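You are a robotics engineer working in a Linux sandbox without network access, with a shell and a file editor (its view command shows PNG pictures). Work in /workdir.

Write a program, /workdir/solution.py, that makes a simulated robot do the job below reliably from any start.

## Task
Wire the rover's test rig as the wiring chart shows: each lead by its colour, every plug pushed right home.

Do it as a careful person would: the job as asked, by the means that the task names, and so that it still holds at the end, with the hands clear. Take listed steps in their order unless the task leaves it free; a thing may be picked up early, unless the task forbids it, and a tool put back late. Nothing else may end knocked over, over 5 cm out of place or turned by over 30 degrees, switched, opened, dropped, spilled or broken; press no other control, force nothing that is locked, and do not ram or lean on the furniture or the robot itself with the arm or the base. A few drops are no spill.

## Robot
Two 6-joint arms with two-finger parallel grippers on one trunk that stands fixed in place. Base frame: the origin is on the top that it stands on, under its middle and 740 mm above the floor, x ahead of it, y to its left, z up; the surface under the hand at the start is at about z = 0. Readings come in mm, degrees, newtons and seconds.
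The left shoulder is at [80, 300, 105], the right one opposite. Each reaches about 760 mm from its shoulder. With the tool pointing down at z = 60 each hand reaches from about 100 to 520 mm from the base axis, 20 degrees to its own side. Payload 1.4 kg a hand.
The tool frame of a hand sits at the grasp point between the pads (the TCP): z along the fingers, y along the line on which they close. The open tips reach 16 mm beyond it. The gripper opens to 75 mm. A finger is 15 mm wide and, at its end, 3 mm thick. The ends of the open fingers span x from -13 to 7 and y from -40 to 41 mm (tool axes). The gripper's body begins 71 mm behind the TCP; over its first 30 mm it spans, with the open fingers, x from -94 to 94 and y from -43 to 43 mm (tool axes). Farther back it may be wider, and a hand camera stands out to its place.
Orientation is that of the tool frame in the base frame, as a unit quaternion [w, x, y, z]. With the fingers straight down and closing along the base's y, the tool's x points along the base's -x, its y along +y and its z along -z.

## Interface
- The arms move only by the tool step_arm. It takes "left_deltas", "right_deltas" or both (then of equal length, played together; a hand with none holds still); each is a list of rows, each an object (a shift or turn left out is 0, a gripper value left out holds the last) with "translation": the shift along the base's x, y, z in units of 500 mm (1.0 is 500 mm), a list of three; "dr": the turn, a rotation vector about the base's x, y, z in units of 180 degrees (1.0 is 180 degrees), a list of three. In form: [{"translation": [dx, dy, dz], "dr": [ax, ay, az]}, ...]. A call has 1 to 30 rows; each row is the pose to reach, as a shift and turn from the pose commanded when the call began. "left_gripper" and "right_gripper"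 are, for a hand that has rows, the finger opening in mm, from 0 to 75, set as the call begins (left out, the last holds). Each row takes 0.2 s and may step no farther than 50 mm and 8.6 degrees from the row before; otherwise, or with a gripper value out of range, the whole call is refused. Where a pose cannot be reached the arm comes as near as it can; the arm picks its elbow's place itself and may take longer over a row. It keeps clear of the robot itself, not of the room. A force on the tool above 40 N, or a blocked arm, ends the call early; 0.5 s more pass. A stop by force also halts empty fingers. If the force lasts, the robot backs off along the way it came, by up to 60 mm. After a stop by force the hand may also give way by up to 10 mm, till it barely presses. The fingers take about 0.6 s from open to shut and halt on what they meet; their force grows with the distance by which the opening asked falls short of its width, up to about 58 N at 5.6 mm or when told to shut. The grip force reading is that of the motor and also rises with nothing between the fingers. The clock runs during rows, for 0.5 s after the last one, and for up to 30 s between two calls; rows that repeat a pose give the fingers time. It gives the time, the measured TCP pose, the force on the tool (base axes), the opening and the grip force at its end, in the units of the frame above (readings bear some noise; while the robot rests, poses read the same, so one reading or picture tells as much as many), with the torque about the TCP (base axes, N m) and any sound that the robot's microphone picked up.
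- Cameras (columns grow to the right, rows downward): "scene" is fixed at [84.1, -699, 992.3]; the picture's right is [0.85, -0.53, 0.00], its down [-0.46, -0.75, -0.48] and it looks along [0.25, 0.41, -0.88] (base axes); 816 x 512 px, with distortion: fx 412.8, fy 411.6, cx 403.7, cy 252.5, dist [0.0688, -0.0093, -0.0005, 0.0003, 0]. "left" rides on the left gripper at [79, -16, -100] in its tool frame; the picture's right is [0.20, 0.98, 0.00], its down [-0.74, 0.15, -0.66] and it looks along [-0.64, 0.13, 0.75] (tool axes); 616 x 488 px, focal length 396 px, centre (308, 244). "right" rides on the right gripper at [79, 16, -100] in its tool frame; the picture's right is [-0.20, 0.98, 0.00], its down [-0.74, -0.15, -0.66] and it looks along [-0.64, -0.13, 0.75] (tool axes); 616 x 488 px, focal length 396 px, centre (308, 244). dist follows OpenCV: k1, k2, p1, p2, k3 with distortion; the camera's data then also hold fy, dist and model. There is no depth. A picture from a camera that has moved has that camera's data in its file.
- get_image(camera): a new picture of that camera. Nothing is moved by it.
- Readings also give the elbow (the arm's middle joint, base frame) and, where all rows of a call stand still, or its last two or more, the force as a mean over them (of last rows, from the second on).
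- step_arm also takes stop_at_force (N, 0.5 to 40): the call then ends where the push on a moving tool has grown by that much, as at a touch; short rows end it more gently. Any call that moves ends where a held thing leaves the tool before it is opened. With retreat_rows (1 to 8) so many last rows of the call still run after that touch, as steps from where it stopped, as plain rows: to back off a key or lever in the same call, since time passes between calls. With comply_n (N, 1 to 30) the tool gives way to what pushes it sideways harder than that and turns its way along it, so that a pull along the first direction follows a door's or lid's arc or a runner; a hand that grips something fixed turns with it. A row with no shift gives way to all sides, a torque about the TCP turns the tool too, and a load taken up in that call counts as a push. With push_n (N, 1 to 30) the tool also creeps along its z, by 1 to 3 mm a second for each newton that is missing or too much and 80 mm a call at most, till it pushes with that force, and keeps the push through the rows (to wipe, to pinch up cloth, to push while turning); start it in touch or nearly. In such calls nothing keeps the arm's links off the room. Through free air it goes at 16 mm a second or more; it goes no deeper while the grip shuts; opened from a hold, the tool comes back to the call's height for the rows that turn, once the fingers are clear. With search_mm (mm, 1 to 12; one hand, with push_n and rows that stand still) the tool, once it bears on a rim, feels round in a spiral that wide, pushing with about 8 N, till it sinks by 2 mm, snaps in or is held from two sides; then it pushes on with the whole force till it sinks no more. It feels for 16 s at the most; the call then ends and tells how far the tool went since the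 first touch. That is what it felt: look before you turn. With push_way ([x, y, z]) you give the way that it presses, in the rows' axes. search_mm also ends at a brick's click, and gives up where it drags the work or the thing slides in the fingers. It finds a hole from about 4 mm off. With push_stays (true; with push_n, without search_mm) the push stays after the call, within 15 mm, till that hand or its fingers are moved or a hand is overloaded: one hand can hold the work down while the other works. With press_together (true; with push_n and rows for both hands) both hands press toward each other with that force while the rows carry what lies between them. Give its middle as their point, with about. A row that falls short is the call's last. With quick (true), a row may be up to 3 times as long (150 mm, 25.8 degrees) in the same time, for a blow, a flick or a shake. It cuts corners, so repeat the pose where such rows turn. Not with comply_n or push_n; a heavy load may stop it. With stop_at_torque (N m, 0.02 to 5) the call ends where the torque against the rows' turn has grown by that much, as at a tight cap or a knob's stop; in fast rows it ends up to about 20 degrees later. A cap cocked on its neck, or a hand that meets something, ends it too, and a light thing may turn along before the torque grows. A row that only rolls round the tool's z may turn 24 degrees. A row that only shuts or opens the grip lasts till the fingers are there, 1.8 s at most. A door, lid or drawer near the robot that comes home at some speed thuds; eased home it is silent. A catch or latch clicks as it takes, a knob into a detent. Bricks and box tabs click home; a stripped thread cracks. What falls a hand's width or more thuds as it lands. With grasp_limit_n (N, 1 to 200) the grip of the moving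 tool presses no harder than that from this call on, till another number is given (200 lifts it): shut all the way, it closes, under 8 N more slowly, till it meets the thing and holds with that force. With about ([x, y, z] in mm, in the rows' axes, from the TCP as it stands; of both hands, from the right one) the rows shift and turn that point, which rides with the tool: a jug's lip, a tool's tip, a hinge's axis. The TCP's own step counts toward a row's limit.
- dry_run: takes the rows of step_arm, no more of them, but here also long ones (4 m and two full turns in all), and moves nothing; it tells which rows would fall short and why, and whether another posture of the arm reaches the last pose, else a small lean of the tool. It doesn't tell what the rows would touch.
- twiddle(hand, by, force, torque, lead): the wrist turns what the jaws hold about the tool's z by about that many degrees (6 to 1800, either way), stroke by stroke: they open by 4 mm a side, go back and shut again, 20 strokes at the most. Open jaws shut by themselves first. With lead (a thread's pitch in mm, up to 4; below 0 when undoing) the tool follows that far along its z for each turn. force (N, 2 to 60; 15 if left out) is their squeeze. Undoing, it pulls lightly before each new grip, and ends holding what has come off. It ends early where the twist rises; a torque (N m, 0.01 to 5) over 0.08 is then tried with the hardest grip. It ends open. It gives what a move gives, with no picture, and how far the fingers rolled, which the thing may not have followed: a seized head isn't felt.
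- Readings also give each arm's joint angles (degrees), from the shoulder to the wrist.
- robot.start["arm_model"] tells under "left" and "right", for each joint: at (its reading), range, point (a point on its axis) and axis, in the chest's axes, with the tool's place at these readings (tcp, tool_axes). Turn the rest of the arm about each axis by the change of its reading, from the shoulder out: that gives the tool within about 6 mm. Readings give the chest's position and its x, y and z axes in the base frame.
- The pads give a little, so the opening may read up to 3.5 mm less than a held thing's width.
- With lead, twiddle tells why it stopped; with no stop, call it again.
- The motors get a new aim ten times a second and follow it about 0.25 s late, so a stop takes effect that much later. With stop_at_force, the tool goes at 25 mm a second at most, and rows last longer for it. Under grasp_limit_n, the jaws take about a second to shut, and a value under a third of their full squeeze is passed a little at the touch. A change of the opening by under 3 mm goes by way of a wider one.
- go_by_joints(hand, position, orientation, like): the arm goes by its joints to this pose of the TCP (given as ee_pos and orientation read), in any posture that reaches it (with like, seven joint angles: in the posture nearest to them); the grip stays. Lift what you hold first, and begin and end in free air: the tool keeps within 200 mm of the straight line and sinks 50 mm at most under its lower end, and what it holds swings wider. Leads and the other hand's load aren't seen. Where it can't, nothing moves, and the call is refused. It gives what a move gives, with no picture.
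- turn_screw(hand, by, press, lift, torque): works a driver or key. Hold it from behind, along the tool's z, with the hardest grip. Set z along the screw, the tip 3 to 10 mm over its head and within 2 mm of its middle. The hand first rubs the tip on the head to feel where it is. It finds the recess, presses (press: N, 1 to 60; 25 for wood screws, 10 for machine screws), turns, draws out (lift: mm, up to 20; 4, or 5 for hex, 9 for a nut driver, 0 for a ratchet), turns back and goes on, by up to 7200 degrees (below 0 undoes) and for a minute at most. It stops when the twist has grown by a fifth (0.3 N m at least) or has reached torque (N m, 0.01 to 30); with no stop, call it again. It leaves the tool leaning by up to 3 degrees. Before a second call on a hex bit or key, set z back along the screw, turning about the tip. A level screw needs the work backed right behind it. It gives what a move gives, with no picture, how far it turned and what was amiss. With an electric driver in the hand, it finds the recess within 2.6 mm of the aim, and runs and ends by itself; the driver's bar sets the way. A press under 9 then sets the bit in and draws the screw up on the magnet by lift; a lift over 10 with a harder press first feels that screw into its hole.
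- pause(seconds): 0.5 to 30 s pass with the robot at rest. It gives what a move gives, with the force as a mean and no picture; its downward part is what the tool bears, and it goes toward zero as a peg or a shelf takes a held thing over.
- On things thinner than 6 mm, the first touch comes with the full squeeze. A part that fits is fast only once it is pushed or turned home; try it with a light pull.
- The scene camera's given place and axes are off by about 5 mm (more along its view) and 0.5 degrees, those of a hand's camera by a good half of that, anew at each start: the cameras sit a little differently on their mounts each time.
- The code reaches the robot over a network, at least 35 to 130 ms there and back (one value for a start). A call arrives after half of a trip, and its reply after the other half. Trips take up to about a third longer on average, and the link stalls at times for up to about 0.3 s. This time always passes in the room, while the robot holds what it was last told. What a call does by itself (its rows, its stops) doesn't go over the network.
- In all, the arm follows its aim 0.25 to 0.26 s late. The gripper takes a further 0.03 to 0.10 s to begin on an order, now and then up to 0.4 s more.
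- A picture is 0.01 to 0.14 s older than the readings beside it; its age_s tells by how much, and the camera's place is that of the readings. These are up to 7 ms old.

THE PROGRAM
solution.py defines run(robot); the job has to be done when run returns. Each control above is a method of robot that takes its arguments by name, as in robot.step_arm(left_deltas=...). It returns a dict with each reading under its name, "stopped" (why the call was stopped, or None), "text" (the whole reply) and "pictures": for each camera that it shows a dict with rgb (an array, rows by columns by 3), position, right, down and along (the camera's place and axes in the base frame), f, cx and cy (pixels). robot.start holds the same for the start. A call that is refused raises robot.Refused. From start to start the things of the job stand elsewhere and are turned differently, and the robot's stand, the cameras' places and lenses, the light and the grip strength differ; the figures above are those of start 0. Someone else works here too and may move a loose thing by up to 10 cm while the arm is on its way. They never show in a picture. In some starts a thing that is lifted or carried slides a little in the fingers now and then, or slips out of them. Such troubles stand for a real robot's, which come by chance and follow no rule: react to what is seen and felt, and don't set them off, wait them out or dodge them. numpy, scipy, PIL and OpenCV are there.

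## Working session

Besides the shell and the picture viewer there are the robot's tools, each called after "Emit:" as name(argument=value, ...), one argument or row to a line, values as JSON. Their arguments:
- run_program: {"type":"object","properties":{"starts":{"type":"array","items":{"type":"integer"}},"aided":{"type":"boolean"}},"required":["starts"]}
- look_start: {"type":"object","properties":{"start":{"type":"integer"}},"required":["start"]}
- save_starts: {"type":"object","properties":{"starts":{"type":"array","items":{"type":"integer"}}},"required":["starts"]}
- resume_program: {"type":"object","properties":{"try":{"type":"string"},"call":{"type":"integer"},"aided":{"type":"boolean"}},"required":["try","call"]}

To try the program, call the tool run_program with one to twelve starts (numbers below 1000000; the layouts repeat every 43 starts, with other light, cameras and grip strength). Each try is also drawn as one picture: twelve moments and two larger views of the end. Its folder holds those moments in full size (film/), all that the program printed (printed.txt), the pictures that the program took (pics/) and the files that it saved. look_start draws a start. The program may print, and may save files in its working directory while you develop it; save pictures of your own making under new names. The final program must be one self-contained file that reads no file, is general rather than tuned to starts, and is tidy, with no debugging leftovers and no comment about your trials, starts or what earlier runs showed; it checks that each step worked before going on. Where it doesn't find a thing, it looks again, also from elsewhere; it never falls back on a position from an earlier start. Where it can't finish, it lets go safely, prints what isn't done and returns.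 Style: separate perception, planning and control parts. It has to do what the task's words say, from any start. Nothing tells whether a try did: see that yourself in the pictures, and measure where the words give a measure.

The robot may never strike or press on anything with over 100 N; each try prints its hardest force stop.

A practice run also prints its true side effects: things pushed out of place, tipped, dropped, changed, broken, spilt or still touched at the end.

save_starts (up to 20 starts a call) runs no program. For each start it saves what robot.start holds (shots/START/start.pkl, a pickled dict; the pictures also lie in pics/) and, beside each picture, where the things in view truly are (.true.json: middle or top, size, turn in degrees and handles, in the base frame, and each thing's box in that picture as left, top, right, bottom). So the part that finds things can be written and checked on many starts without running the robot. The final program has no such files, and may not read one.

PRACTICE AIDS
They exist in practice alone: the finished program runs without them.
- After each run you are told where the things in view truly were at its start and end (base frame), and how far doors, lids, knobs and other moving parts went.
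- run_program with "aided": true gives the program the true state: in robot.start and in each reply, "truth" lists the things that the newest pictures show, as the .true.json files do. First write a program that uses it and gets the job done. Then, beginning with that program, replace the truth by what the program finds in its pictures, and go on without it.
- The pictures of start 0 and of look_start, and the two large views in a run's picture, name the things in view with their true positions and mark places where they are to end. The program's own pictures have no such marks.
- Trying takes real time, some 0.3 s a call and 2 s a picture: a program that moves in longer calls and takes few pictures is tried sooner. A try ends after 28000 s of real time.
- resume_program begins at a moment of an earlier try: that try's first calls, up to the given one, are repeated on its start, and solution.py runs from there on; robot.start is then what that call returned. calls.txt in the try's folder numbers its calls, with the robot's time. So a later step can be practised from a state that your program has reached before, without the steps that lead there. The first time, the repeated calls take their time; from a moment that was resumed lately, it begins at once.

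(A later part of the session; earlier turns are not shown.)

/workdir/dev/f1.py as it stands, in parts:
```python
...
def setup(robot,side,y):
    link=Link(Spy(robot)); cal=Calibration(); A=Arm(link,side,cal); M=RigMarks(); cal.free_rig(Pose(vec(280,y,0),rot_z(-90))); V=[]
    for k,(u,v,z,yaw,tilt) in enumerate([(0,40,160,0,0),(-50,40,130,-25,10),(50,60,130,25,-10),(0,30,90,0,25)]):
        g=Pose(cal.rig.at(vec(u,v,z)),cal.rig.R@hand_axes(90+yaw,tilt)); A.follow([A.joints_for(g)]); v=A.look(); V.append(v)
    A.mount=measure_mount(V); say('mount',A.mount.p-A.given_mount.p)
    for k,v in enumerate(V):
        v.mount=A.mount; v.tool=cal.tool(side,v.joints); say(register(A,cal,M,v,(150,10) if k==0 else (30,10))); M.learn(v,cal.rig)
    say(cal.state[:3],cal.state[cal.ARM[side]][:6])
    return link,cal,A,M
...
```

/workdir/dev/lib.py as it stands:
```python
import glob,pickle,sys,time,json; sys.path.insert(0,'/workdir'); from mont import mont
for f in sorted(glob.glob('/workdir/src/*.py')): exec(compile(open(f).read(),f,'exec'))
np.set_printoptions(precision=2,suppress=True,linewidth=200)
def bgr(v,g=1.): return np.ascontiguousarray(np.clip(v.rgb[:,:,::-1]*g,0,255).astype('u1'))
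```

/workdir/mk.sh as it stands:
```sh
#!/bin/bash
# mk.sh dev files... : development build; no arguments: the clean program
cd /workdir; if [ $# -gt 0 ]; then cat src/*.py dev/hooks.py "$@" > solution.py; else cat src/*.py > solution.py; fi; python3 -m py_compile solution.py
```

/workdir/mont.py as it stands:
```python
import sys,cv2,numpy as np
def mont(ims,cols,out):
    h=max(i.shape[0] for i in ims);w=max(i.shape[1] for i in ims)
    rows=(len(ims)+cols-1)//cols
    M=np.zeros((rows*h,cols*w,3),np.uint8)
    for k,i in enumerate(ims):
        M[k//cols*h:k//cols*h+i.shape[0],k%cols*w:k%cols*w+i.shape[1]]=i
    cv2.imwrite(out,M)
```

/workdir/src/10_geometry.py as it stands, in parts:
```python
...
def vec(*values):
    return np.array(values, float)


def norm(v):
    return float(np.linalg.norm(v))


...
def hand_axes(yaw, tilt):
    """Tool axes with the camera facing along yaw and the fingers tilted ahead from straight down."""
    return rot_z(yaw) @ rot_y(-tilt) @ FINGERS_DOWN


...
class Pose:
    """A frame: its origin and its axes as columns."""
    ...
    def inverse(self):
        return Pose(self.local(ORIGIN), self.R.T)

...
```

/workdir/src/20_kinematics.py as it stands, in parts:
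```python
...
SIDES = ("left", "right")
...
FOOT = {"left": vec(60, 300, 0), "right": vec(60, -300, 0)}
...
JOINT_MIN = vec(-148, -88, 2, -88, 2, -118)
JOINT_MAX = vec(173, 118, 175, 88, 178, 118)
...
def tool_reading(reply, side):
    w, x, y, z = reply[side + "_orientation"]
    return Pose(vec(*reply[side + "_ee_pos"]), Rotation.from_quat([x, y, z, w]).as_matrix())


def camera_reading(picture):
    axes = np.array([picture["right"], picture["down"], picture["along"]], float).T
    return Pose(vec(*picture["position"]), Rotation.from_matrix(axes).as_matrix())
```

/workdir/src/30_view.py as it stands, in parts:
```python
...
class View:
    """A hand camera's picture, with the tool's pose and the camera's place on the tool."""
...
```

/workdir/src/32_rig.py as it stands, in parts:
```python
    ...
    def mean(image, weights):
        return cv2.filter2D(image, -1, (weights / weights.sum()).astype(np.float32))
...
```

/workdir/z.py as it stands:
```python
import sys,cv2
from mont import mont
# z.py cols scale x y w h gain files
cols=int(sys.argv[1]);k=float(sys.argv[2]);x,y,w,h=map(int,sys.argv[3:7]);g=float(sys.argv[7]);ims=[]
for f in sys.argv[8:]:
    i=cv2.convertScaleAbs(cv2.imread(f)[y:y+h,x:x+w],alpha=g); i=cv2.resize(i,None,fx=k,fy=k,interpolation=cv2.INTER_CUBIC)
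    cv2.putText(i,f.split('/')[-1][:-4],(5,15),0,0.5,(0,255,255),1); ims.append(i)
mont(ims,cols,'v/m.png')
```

Emit:
run_program(
  starts=[12],
  aided=true,
)

```text
start 12: the program crashed; ended at 9 s after 7 calls; force stops 0; side effects: none; picture: runs/031_start12/film.png
truly, at the start (base frame, mm): yellow patch lead middle [338.0, 108.0, 3.0]; yellow jack plug middle [184.0, 108.0, 6.0], turned -90.0 degrees; yellow jack plug middle [490.0, 112.0, 6.0], turned -88.0 degrees; red patch lead middle [331.0, -541.0, 3.0]; red jack plug middle [186.0, -589.0, 6.0], turned -72.0 degrees; red jack plug middle [477.0, -494.0, 6.0], turned -72.0 degrees; white patch lead middle [457.0, 88.0, 3.0]; white jack plug middle [314.0, 36.0, 6.0], turned -70.0 degrees; white jack plug middle [601.0, 142.0, 6.0], turned -70.0 degrees; green patch lead middle [478.0, -595.0, 3.0]; green jack plug middle [328.0, -564.0, 6.0], turned -96.0 degrees; green jack plug middle [625.0, -636.0, 6.0], turned -106.0 degrees; blue patch lead middle [301.0, 290.0, 3.0]; blue jack plug middle [151.0, 260.0, 6.0], turned -78.0 degrees; blue jack plug middle [451.0, 322.0, 6.0], turned -78.0 degrees; test rig middle [339.0, -196.0, 22.0], turned -96.0 degrees
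truly, at the end (base frame, mm): yellow patch lead middle [338.0, 108.0, 3.0]; yellow jack plug middle [184.0, 108.0, 6.0], turned -90.0 degrees; yellow jack plug middle [490.0, 112.0, 6.0], turned -88.0 degrees; red patch lead middle [331.0, -541.0, 3.0]; red jack plug middle [186.0, -589.0, 6.0], turned -72.0 degrees; red jack plug middle [477.0, -494.0, 6.0], turned -72.0 degrees; white patch lead middle [457.0, 88.0, 3.0]; white jack plug middle [314.0, 36.0, 6.0], turned -70.0 degrees; white jack plug middle [601.0, 142.0, 6.0], turned -70.0 degrees; green patch lead middle [478.0, -595.0, 3.0]; green jack plug middle [328.0, -564.0, 6.0], turned -96.0 degrees; green jack plug middle [625.0, -636.0, 6.0], turned -106.0 degrees; blue patch lead middle [301.0, 290.0, 3.0]; blue jack plug middle [151.0, 260.0, 6.0], turned -78.0 degrees; blue jack plug middle [451.0, 322.0, 6.0], turned -78.0 degrees; test rig middle [339.0, -196.0, 22.0], turned -96.0 degrees
[6]    ! right hand out of reach, approached as far as the arm can: row 8 (row 8: joint 4 at its end (1 is at the shoulder); short by 5.0 mm and 3.0 degrees)
Traceback (most recent call last):
  File "solution.py", line 677, in run
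    link,cal,A,M=setup(robot,'right',-190); tip=vec(12,0,38); np.set_printoptions(precision=2)
                 ~~~~~^^^^^^^^^^^^^^^^^^^^
  File "solution.py", line 670, in setup
    g=Pose(cal.rig.at(vec(u,v,z)),cal.rig.R@hand_axes(90+yaw,tilt)); A.follow([A.joints_for(g)]); v=A.look(); V.append(v)
                                                                     ~~~~~~~~^^^^^^^^^^^^^^^^^^^
  File "solution.py", line 585, in follow
    self.play(commands + commands[-1:], **options)
    ~~~~~~~~~^^^^^^^^^^^^^^^^^^^^^^^^^^^^^^^^^^^^^
  File "solution.py", line 570, in play
    raise Setback(f"the {self.side} arm was stopped: {reply['stopped'] or 'out of reach'}")
<run_path>.Setback: the right arm was stopped: out of reach
```

```bash
cd /workdir; cat > dev/u5.py <<'E'
exec(open('/workdir/dev/lib.py').read())
print('max TCP z with 4 deg margin; rows tilt, cols r'); rs=range(100,701,50); print('     ',*['%4d'%r for r in rs])
for t in (-40,-30,-20,-10,0,10,20,30,45,60):
    row=[]
    for r in rs:
        zs=[z for z in range(10,450,10) if (lambda q: q is not None and (q>JOINT_MIN+4).all() and (q<JOINT_MAX-4).all() and abs(q[0])<1)(inverse('right',Pose(FOOT['right']+vec(r,0,z),hand_axes(0,t))))]
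        row.append('%4d'%max(zs) if zs else '   -')
    print('%4d '%t,*row)
E
python3 dev/u5.py
```

```text
max TCP z with 4 deg margin; rows tilt, cols r
       100  150  200  250  300  350  400  450  500  550  600  650  700
 -40    70   50   20    -    -    -    -    -    -    -    -    -    -
 -30    80   80   60   30    -    -    -    -    -    -    -    -    -
 -20   100  100   90   80   50    -    -    -    -    -    -    -    -
 -10   110  120  120  120  100   70   20    -    -    -    -    -    -
   0   130  150  160  160  150  130   90   30    -    -    -    -    -
  10   140  170  190  200  190  180  160  110   40    -    -    -    -
  20   170  200  230  240  240  230  210  180  130   20    -    -    -
  30   190  240  270  280  290  280  270  240  200  130   10    -    -
  45   260  310  340  360  360  360  350  320  290  240  170   60    -
  60     -  390  420  430  440  430  420  400  370  330  280  210   90
```

```bash
cd /workdir; sed -i 's/\[(0,40,160,0,0),(-50,40,130,-25,10),(50,60,130,25,-10),(0,30,90,0,25)\]/[(0,30,150,0,3),(-50,40,130,-25,10),(50,30,110,25,0),(0,30,90,0,25)]/' dev/f1.py; ./mk.sh dev/f1.py
```

```text
(no output)
```

Emit:
run_program(
  starts=[12],
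  aided=true,
)

```text
start 12: the program ran to its end; ended at 146 s after 106 calls; force stops 0; side effects: none; picture: runs/032_start12/film.png
truly, at the start (base frame, mm): yellow patch lead middle [338.0, 108.0, 3.0]; yellow jack plug middle [184.0, 108.0, 6.0], turned -90.0 degrees; yellow jack plug middle [490.0, 112.0, 6.0], turned -88.0 degrees; red patch lead middle [331.0, -541.0, 3.0]; red jack plug middle [186.0, -589.0, 6.0], turned -72.0 degrees; red jack plug middle [477.0, -494.0, 6.0], turned -72.0 degrees; white patch lead middle [457.0, 88.0, 3.0]; white jack plug middle [314.0, 36.0, 6.0], turned -70.0 degrees; white jack plug middle [601.0, 142.0, 6.0], turned -70.0 degrees; green patch lead middle [478.0, -595.0, 3.0]; green jack plug middle [328.0, -564.0, 6.0], turned -96.0 degrees; green jack plug middle [625.0, -636.0, 6.0], turned -106.0 degrees; blue patch lead middle [301.0, 290.0, 3.0]; blue jack plug middle [151.0, 260.0, 6.0], turned -78.0 degrees; blue jack plug middle [451.0, 322.0, 6.0], turned -78.0 degrees; test rig middle [339.0, -196.0, 22.0], turned -96.0 degrees
truly, at the end (base frame, mm): yellow patch lead middle [338.0, 108.0, 3.0]; yellow jack plug middle [184.0, 108.0, 6.0], turned -90.0 degrees; yellow jack plug middle [490.0, 112.0, 6.0], turned -88.0 degrees; red patch lead middle [331.0, -541.0, 3.0]; red jack plug middle [186.0, -589.0, 6.0], turned -72.0 degrees; red jack plug middle [477.0, -494.0, 6.0], turned -72.0 degrees; white patch lead middle [457.0, 88.0, 3.0]; white jack plug middle [314.0, 36.0, 6.0], turned -70.0 degrees; white jack plug middle [601.0, 142.0, 6.0], turned -70.0 degrees; green patch lead middle [478.0, -595.0, 3.0]; green jack plug middle [328.0, -564.0, 6.0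], turned -96.0 degrees; green jack plug middle [625.0, -636.0, 6.0], turned -106.0 degrees; blue patch lead middle [301.0, 290.0, 3.0]; blue jack plug middle [151.0, 260.0, 6.0], turned -78.0 degrees; blue jack plug middle [451.0, 322.0, 6.0], turned -78.0 degrees; test rig middle [339.0, -196.0, 22.0], turned -96.0 degrees
1.09  2.07] lag [0.33 1.23 0.73 1.4  0.56 0.73]
[53] 7 0.6 pred [-0.6   0.39 -3.01] true [-0.38  0.43 -2.78] lag [0.41 1.34 1.29 0.82 0.52 0.72]
[55] 7 0.6 pred [0.36 0.15 1.04] true [0.4  0.16 0.96] lag [0.5  1.25 1.17 0.9  0.65 0.72]
[57] 7 0.6 pred [-0.54 -0.64 -0.35] true [-0.62 -0.75 -0.15] lag [0.39 1.35 1.11 1.1  0.6  0.73]
[59] 7 0.6 pred [-0.47  0.45 -0.23] true [-0.53  0.44 -0.49] lag [0.56 1.12 1.43 0.84 0.73 0.85]
[61] 7 1.0 pred [-2.34  0.49 -3.81] true [-2.21  0.48 -3.69] lag [0.52 1.33 1.27 0.99 0.81 1.  ]
[63] 7 1.0 pred [1.96 1.48 1.65] true [1.68 1.3  1.44] lag [0.57 1.46 0.79 1.02 0.61 0.78]
[65] 7 1.0 pred [-0.93 -1.44 -0.69] true [-0.73 -1.39 -0.48] lag [0.39 1.51 0.85 1.19 0.59 0.64]
[67] 7 1.0 pred [-0.52 -0.06 -0.6 ] true [-0.48 -0.04 -0.62] lag [0.34 1.34 1.18 0.97 0.52 0.77]
[69] 7 1.0 pred [0.25 0.38 0.92] true [-0.35  0.05  0.08] lag [0.44 1.26 1.07 1.04 0.62 0.88]
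[71] 7 1.0 pred [-0.63 -0.39 -0.87] true [ 0.15 -0.1   0.15] lag [0.38 1.21 1.31 0.92 0.57 0.86]
[73] 7 1.0 pred [0.94 0.24 0.47] true [0.76 0.08 0.41] lag [0.56 1.44 0.97 1.05 0.8  0.6 ]
[75] line [-3.37  0.25 -2.26]
[78] settle [-0.63  0.02  0.12]
[80] 9 0.6 pred [-2.9   0.56 -1.85] true [-2.2   0.07 -0.97] lag [0.4  0.67 0.86 0.55 0.99 0.89]
[82] 9 0.6 pred [ 1.61 -1.2   0.53] true [ 1.65 -1.05  0.41] lag [0.34 0.66 0.93 0.83 0.55 0.61]
[84] 9 0.6 pred [-0.5   0.21 -1.49] true [-0.45  0.25 -1.44] lag [0.37 0.7  0.55 1.15 0.64 0.61]
[86] 9 0.6 pred [ 1.26 -0.39  0.51] true [ 1.28 -0.23  0.55] lag [0.51 0.73 0.6  1.36 0.87 0.96]
[88] 9 0.6 pred [-1.36 -0.25 -0.05] true [-1.25 -0.25 -0.1 ] lag [0.63 0.86 0.49 1.18 0.95 1.02]
[90] 9 0.6 pred [0.59 1.08 0.17] true [0.48 1.13 0.01] lag [0.44 0.71 0.67 1.09 1.   1.03]
[92] 9 0.6 pred [-1.06 -0.28  0.73] true [-0.93 -0.2   0.99] lag [0.49 0.81 0.78 0.75 0.9  0.84]
[94] 9 1.0 pred [-1.8  -0.73 -2.61] true [-1.86 -0.68 -2.53] lag [0.47 0.81 0.49 1.2  0.76 0.82]
[96] 9 1.0 pred [0.67 0.97 1.44] true [0.61 0.93 1.21] lag [0.3  0.8  0.82 0.93 0.86 0.97]
[98] 9 1.0 pred [ 0.8  -0.47 -0.95] true [ 0.85 -0.62 -0.91] lag [0.39 0.55 0.84 1.14 0.89 1.01]
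[100] 9 1.0 pred [-1.13  0.22 -0.06] true [-1.14  0.35 -0.03] lag [0.39 0.83 0.56 1.17 0.92 1.01]
[102] 9 1.0 pred [-0.83 -0.62 -0.92] true [-0.67 -0.56 -1.15] lag [0.49 0.45 0.78 0.84 0.84 0.99]
[104] 9 1.0 pred [1.71 1.3  2.06] true [1.73 1.15 2.19] lag [0.19 0.87 0.75 1.11 0.71 0.57]
[106] 9 1.0 pred [-0.54 -0.99 -0.79] true [-0.56 -0.73 -0.69] lag [0.41 0.69 0.77 1.04 0.82 0.88]
```

```bash
cd /workdir; cat runs/032_start12/printed.txt | head -40
```

```text
[9] mount [0. 0. 0.]
[9] True
[9] True
[9] True
[9] True
[9] [ 282.6 -191.4  -97. ] [ 0.2 -0.2  0.3 -0.2  0.7 -2.9]
[11] line [-1.45 -2.07 -2.46]
[13] settle [ 0.37 -0.81 -0.63]
[15] 1 0.6 pred [-0.79  0.59 -1.71] true [ 0.49  1.84 -1.58] lag [0.36 1.08 0.74 1.23 1.15 0.95]
[17] 1 0.6 pred [-0.96 -1.66  0.4 ] true [-1.07 -1.86  0.29] lag [0.42 1.08 0.87 0.7  0.94 0.69]
[19] 1 0.6 pred [ 0.75 -0.08  0.17] true [ 0.72 -0.21  0.13] lag [0.48 0.99 0.81 0.9  0.92 0.83]
[21] 1 0.6 pred [-0.62  0.07 -0.39] true [-0.62 -0.07 -0.35] lag [0.44 1.01 0.75 0.85 0.95 0.71]
[23] 1 0.6 pred [ 0.56  0.27 -0.61] true [ 0.6   0.28 -0.61] lag [0.36 1.04 0.62 1.12 0.81 0.64]
[25] 1 0.6 pred [ 0.14 -0.4   0.56] true [ 0.11 -0.49  0.59] lag [0.46 1.07 0.78 0.96 0.88 0.92]
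[27] 1 0.6 pred [ 0.07  0.09 -0.  ] true [0.16 0.01 0.08] lag [0.52 0.89 0.6  1.13 0.93 0.74]
[29] 1 1.0 pred [-0.98 -0.96 -1.52] true [-1.03 -0.93 -1.87] lag [0.48 0.87 0.6  1.14 0.97 0.87]
[31] 1 1.0 pred [ 0.29  0.63 -0.48] true [ 0.36  0.55 -0.42] lag [0.51 0.97 0.58 1.28 1.07 0.68]
[33] 1 1.0 pred [-0.25 -0.38  0.04] true [-0.2  -0.64  0.2 ] lag [0.53 1.1  0.72 1.09 1.09 0.93]
[35] 1 1.0 pred [0.25 0.65 0.17] true [0.22 0.59 0.2 ] lag [0.45 0.92 0.57 1.33 1.1  0.92]
[37] 1 1.0 pred [-0.43 -0.08 -0.25] true [-0.29 -0.04 -0.14] lag [0.27 0.94 0.53 1.27 0.88 0.73]
[39] 1 1.0 pred [ 0.15 -0.39  0.25] true [ 0.14 -0.55  0.27] lag [0.48 0.92 0.58 1.22 1.06 0.85]
[41] 1 1.0 pred [ 0.02 -0.35  0.02] true [ 0.03 -0.46  0.07] lag [0.46 0.85 0.52 1.23 0.95 0.83]
[43] line [-3.39 -1.06 -1.39]
[45] settle [ 0.56 -0.35 -0.7 ]
[47] 7 0.6 pred [-0.3   0.69 -1.5 ] true [-1.78 -0.04 -2.04] lag [0.55 1.32 0.79 1.12 0.95 0.87]
[49] 7 0.6 pred [-1.05  0.65 -1.7 ] true [-1.26  0.43 -1.85] lag [0.64 1.63 0.8  1.22 0.86 0.99]
[51] 7 0.6 pred [ 0.08 -0.93  2.29] true [ 0.09 -1.09  2.07] lag [0.33 1.23 0.73 1.4  0.56 0.73]
[53] 7 0.6 pred [-0.6   0.39 -3.01] true [-0.38  0.43 -2.78] lag [0.41 1.34 1.29 0.82 0.52 0.72]
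[55] 7 0.6 pred [0.36 0.15 1.04] true [0.4  0.16 0.96] lag [0.5  1.25 1.17 0.9  0.65 0.72]
[57] 7 0.6 pred [-0.54 -0.64 -0.35] true [-0.62 -0.75 -0.15] lag [0.39 1.35 1.11 1.1  0.6  0.73]
[59] 7 0.6 pred [-0.47  0.45 -0.23] true [-0.53  0.44 -0.49] lag [0.56 1.12 1.43 0.84 0.73 0.85]
[61] 7 1.0 pred [-2.34  0.49 -3.81] true [-2.21  0.48 -3.69] lag [0.52 1.33 1.27 0.99 0.81 1.  ]
[63] 7 1.0 pred [1.96 1.48 1.65] true [1.68 1.3  1.44] lag [0.57 1.46 0.79 1.02 0.61 0.78]
[65] 7 1.0 pred [-0.93 -1.44 -0.69] true [-0.73 -1.39 -0.48] lag [0.39 1.51 0.85 1.19 0.59 0.64]
[67] 7 1.0 pred [-0.52 -0.06 -0.6 ] true [-0.48 -0.04 -0.62] lag [0.34 1.34 1.18 0.97 0.52 0.77]
[69] 7 1.0 pred [0.25 0.38 0.92] true [-0.35  0.05  0.08] lag [0.44 1.26 1.07 1.04 0.62 0.88]
[71] 7 1.0 pred [-0.63 -0.39 -0.87] true [ 0.15 -0.1   0.15] lag [0.38 1.21 1.31 0.92 0.57 0.86]
[73] 7 1.0 pred [0.94 0.24 0.47] true [0.76 0.08 0.41] lag [0.56 1.44 0.97 1.05 0.8  0.6 ]
[75] line [-3.37  0.25 -2.26]
[78] settle [-0.63  0.02  0.12]
```

```bash
cd /workdir; cat > dev/u6.py <<'E'
exec(open('/workdir/dev/lib.py').read())
C={'red':(0,0,255),'green':(0,200,0),'blue':(255,80,0),'yellow':(0,220,220),'white':(255,255,255),'wood':(120,120,120)}
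P=np.zeros((700,1400,3),'u1'); ims=[]; T={k:[] for k in C}
def dot(c,a,col):
    cv2.circle(P,(int(a*700+350+c[0]*130),int(300-c[1]*130)),2,C[col],-1)
for s in range(43):
    S=pickle.load(open(f'shots/{s}/start.pkl','rb'))
    for h in SIDES:
        t=tool_reading(S,h); m=t.inverse()@camera_reading(S['pictures'][h]); v=View(S['pictures'][h],h,inverse(h,t),m,75)
        L=np.log(cv2.GaussianBlur(v.rgb,(0,0),.8)+6); ch=np.stack([L[...,0]-L[...,1],L[...,2]-L[...,1],L[...,1]],-1); ok=v.clear>0; ok[330:]=0
        for th in json.load(open(f'shots/{s}/pics/000_{h}.true.json'))['things']:
            if 'plug' not in th['name']: continue
            l,t_,r,b=th['box']; col=th['name'].split()[0]
            if min(r-l,b-t_)<12 or ok[t_:b,l:r].mean()<.95 or min(l,t_)<5 or r>610: continue
            wood=np.median(ch[ok],0); x,y=(l+r)//2,(t_+b)//2; box=ch[t_:b,l:r].reshape(-1,3); d=np.linalg.norm((box-wood)[:,:2],axis=1); c=np.median(box[d>np.percentile(d,75)],0)
            dot(c,0,col); dot(wood,0,'wood'); dot(c-wood,1,col); T[col].append(c-wood); T['wood'].append(wood)
            for w in ch[ok][::9000]: dot(w-wood,1,'wood')
            if col in('white','yellow'): ims.append(cv2.resize(cv2.getRectSubPix(bgr(v),(80,80),(float(x),float(y))),(100,100)))
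for k in T: print(k,len(T[k]),np.median(T[k],0),np.percentile(T[k],5,axis=0),np.percentile(T[k],95,axis=0))
mont(ims[:42],14,'v/m.png'); cv2.imwrite('v/m.png',np.vstack([P,cv2.imread('v/m.png')]))
E
python3 dev/u6.py
```

```text
Traceback (most recent call last):
  File "/workdir/dev/u6.py", line 13, in <module>
    l,t_,r,b=th['box']; col=th['name'].split()[0]
             ~~^^^^^^^
KeyError: 'box'
```

View /workdir/v/m.png

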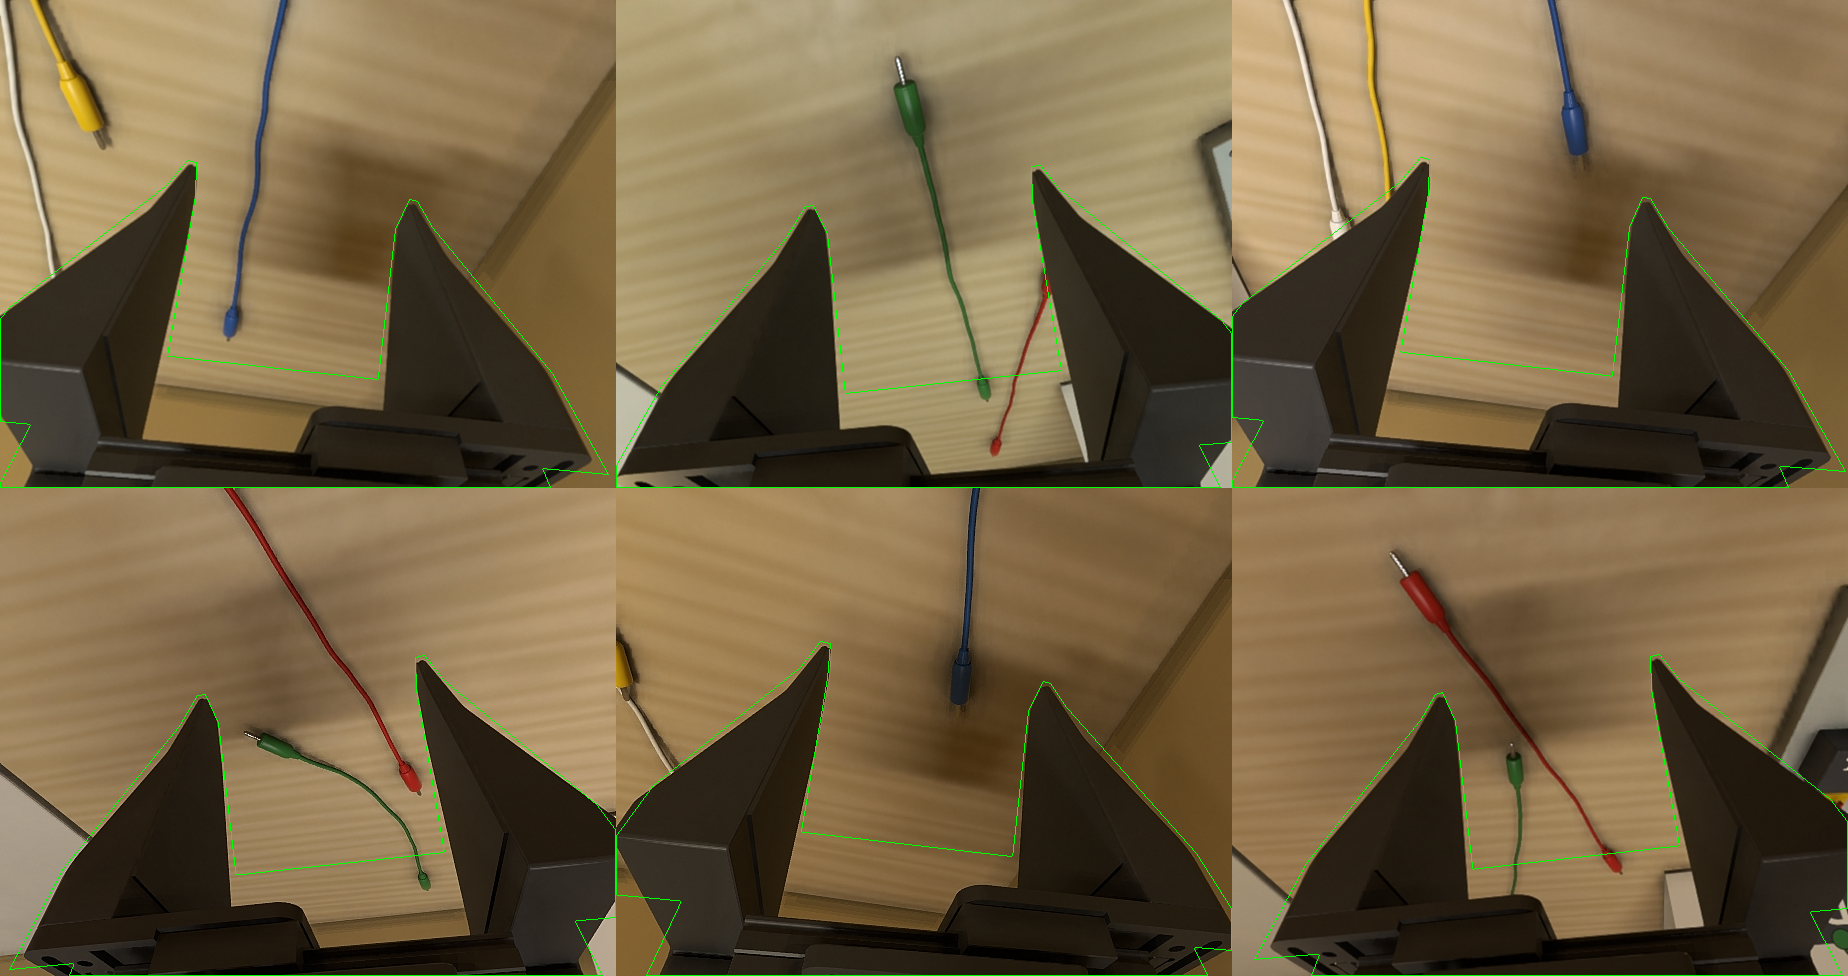

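```bash
cd /workdir; sed -i "s/if 'plug' not in th\['name'\]: continue/if 'plug' not in th['name'] or 'box' not in th: continue/" dev/u6.py; python3 dev/u6.py && echo ok
```

```text
red 16 [ 1.16 -0.04 -1.32] [ 1.1  -0.15 -1.45] [ 1.27 -0.01 -1.22]
green 13 [-0.68 -0.47 -0.49] [-0.76 -0.56 -0.8 ] [-0.59 -0.43 -0.21]
blue 24 [-0.54  0.77 -0.67] [-0.62  0.53 -1.05] [-0.34  0.84 -0.43]
yellow 11 [ 0.06 -1.41  0.19] [ 0.04 -1.54  0.05] [ 0.07 -1.29  0.27]
white 18 [-0.13  0.23  0.48] [-0.14 -0.16 -0.54] [0.06 0.25 0.57]
wood 82 [ 0.2  -0.34  4.79] [ 0.14 -0.38  4.53] [ 0.24 -0.29  4.94]
ok
```

View /workdir/v/m.png

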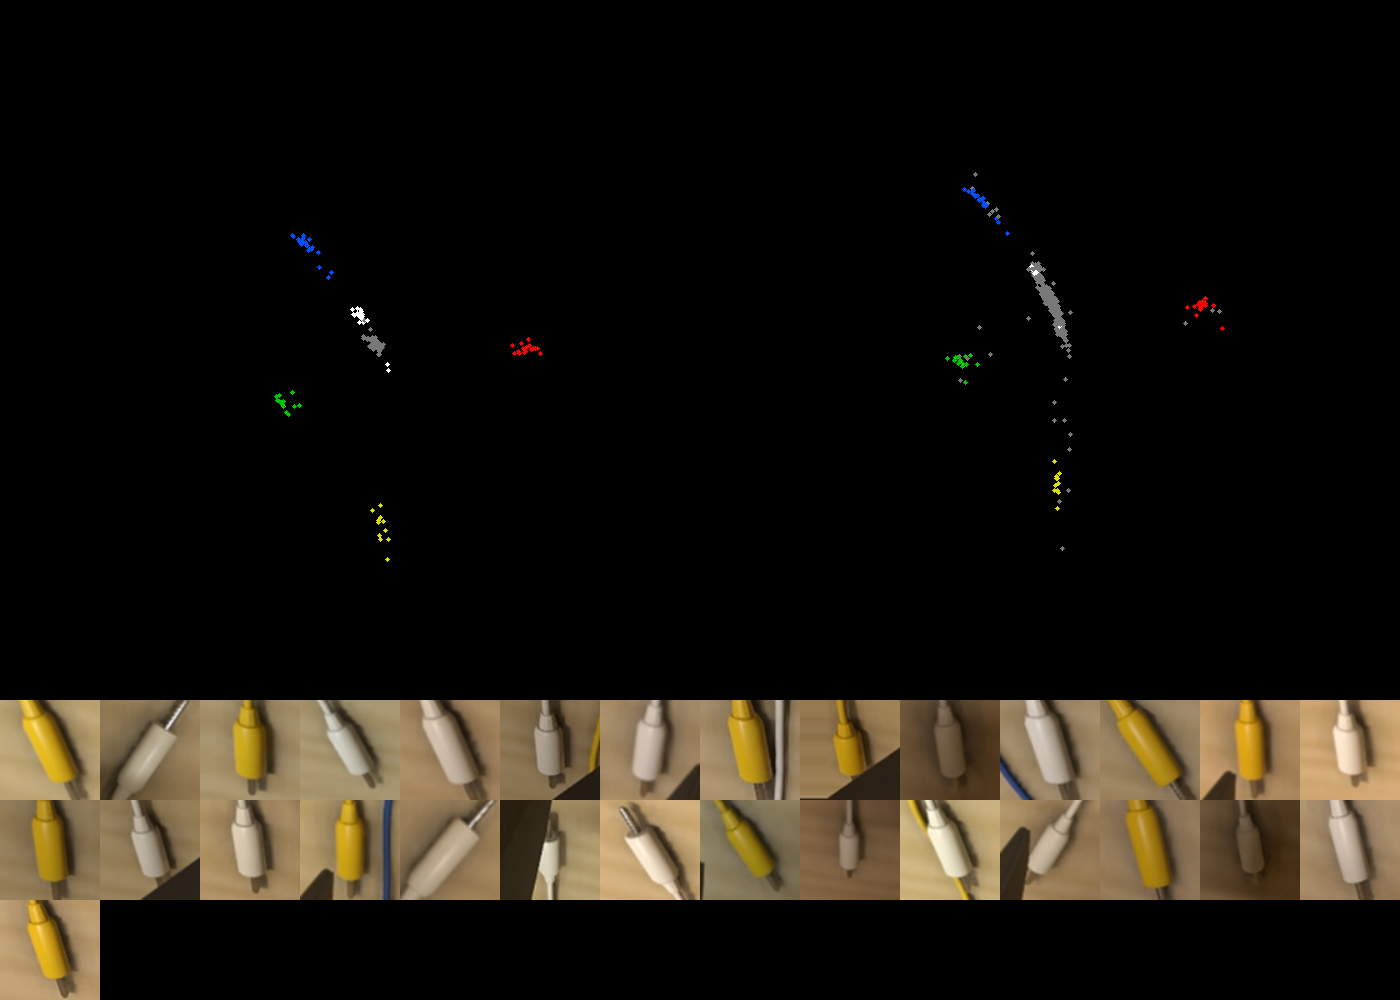

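```bash
cd /workdir; python3 z.py 6 1.3 190 90 240 240 1.5 $(ls runs/022_start12/e*.png runs/024_start12/e*.png runs/027_start12/e*.png runs/028_start12/e*.png runs/029_start12/e*.png| grep right | head -18)
```

```text
(no output)
```

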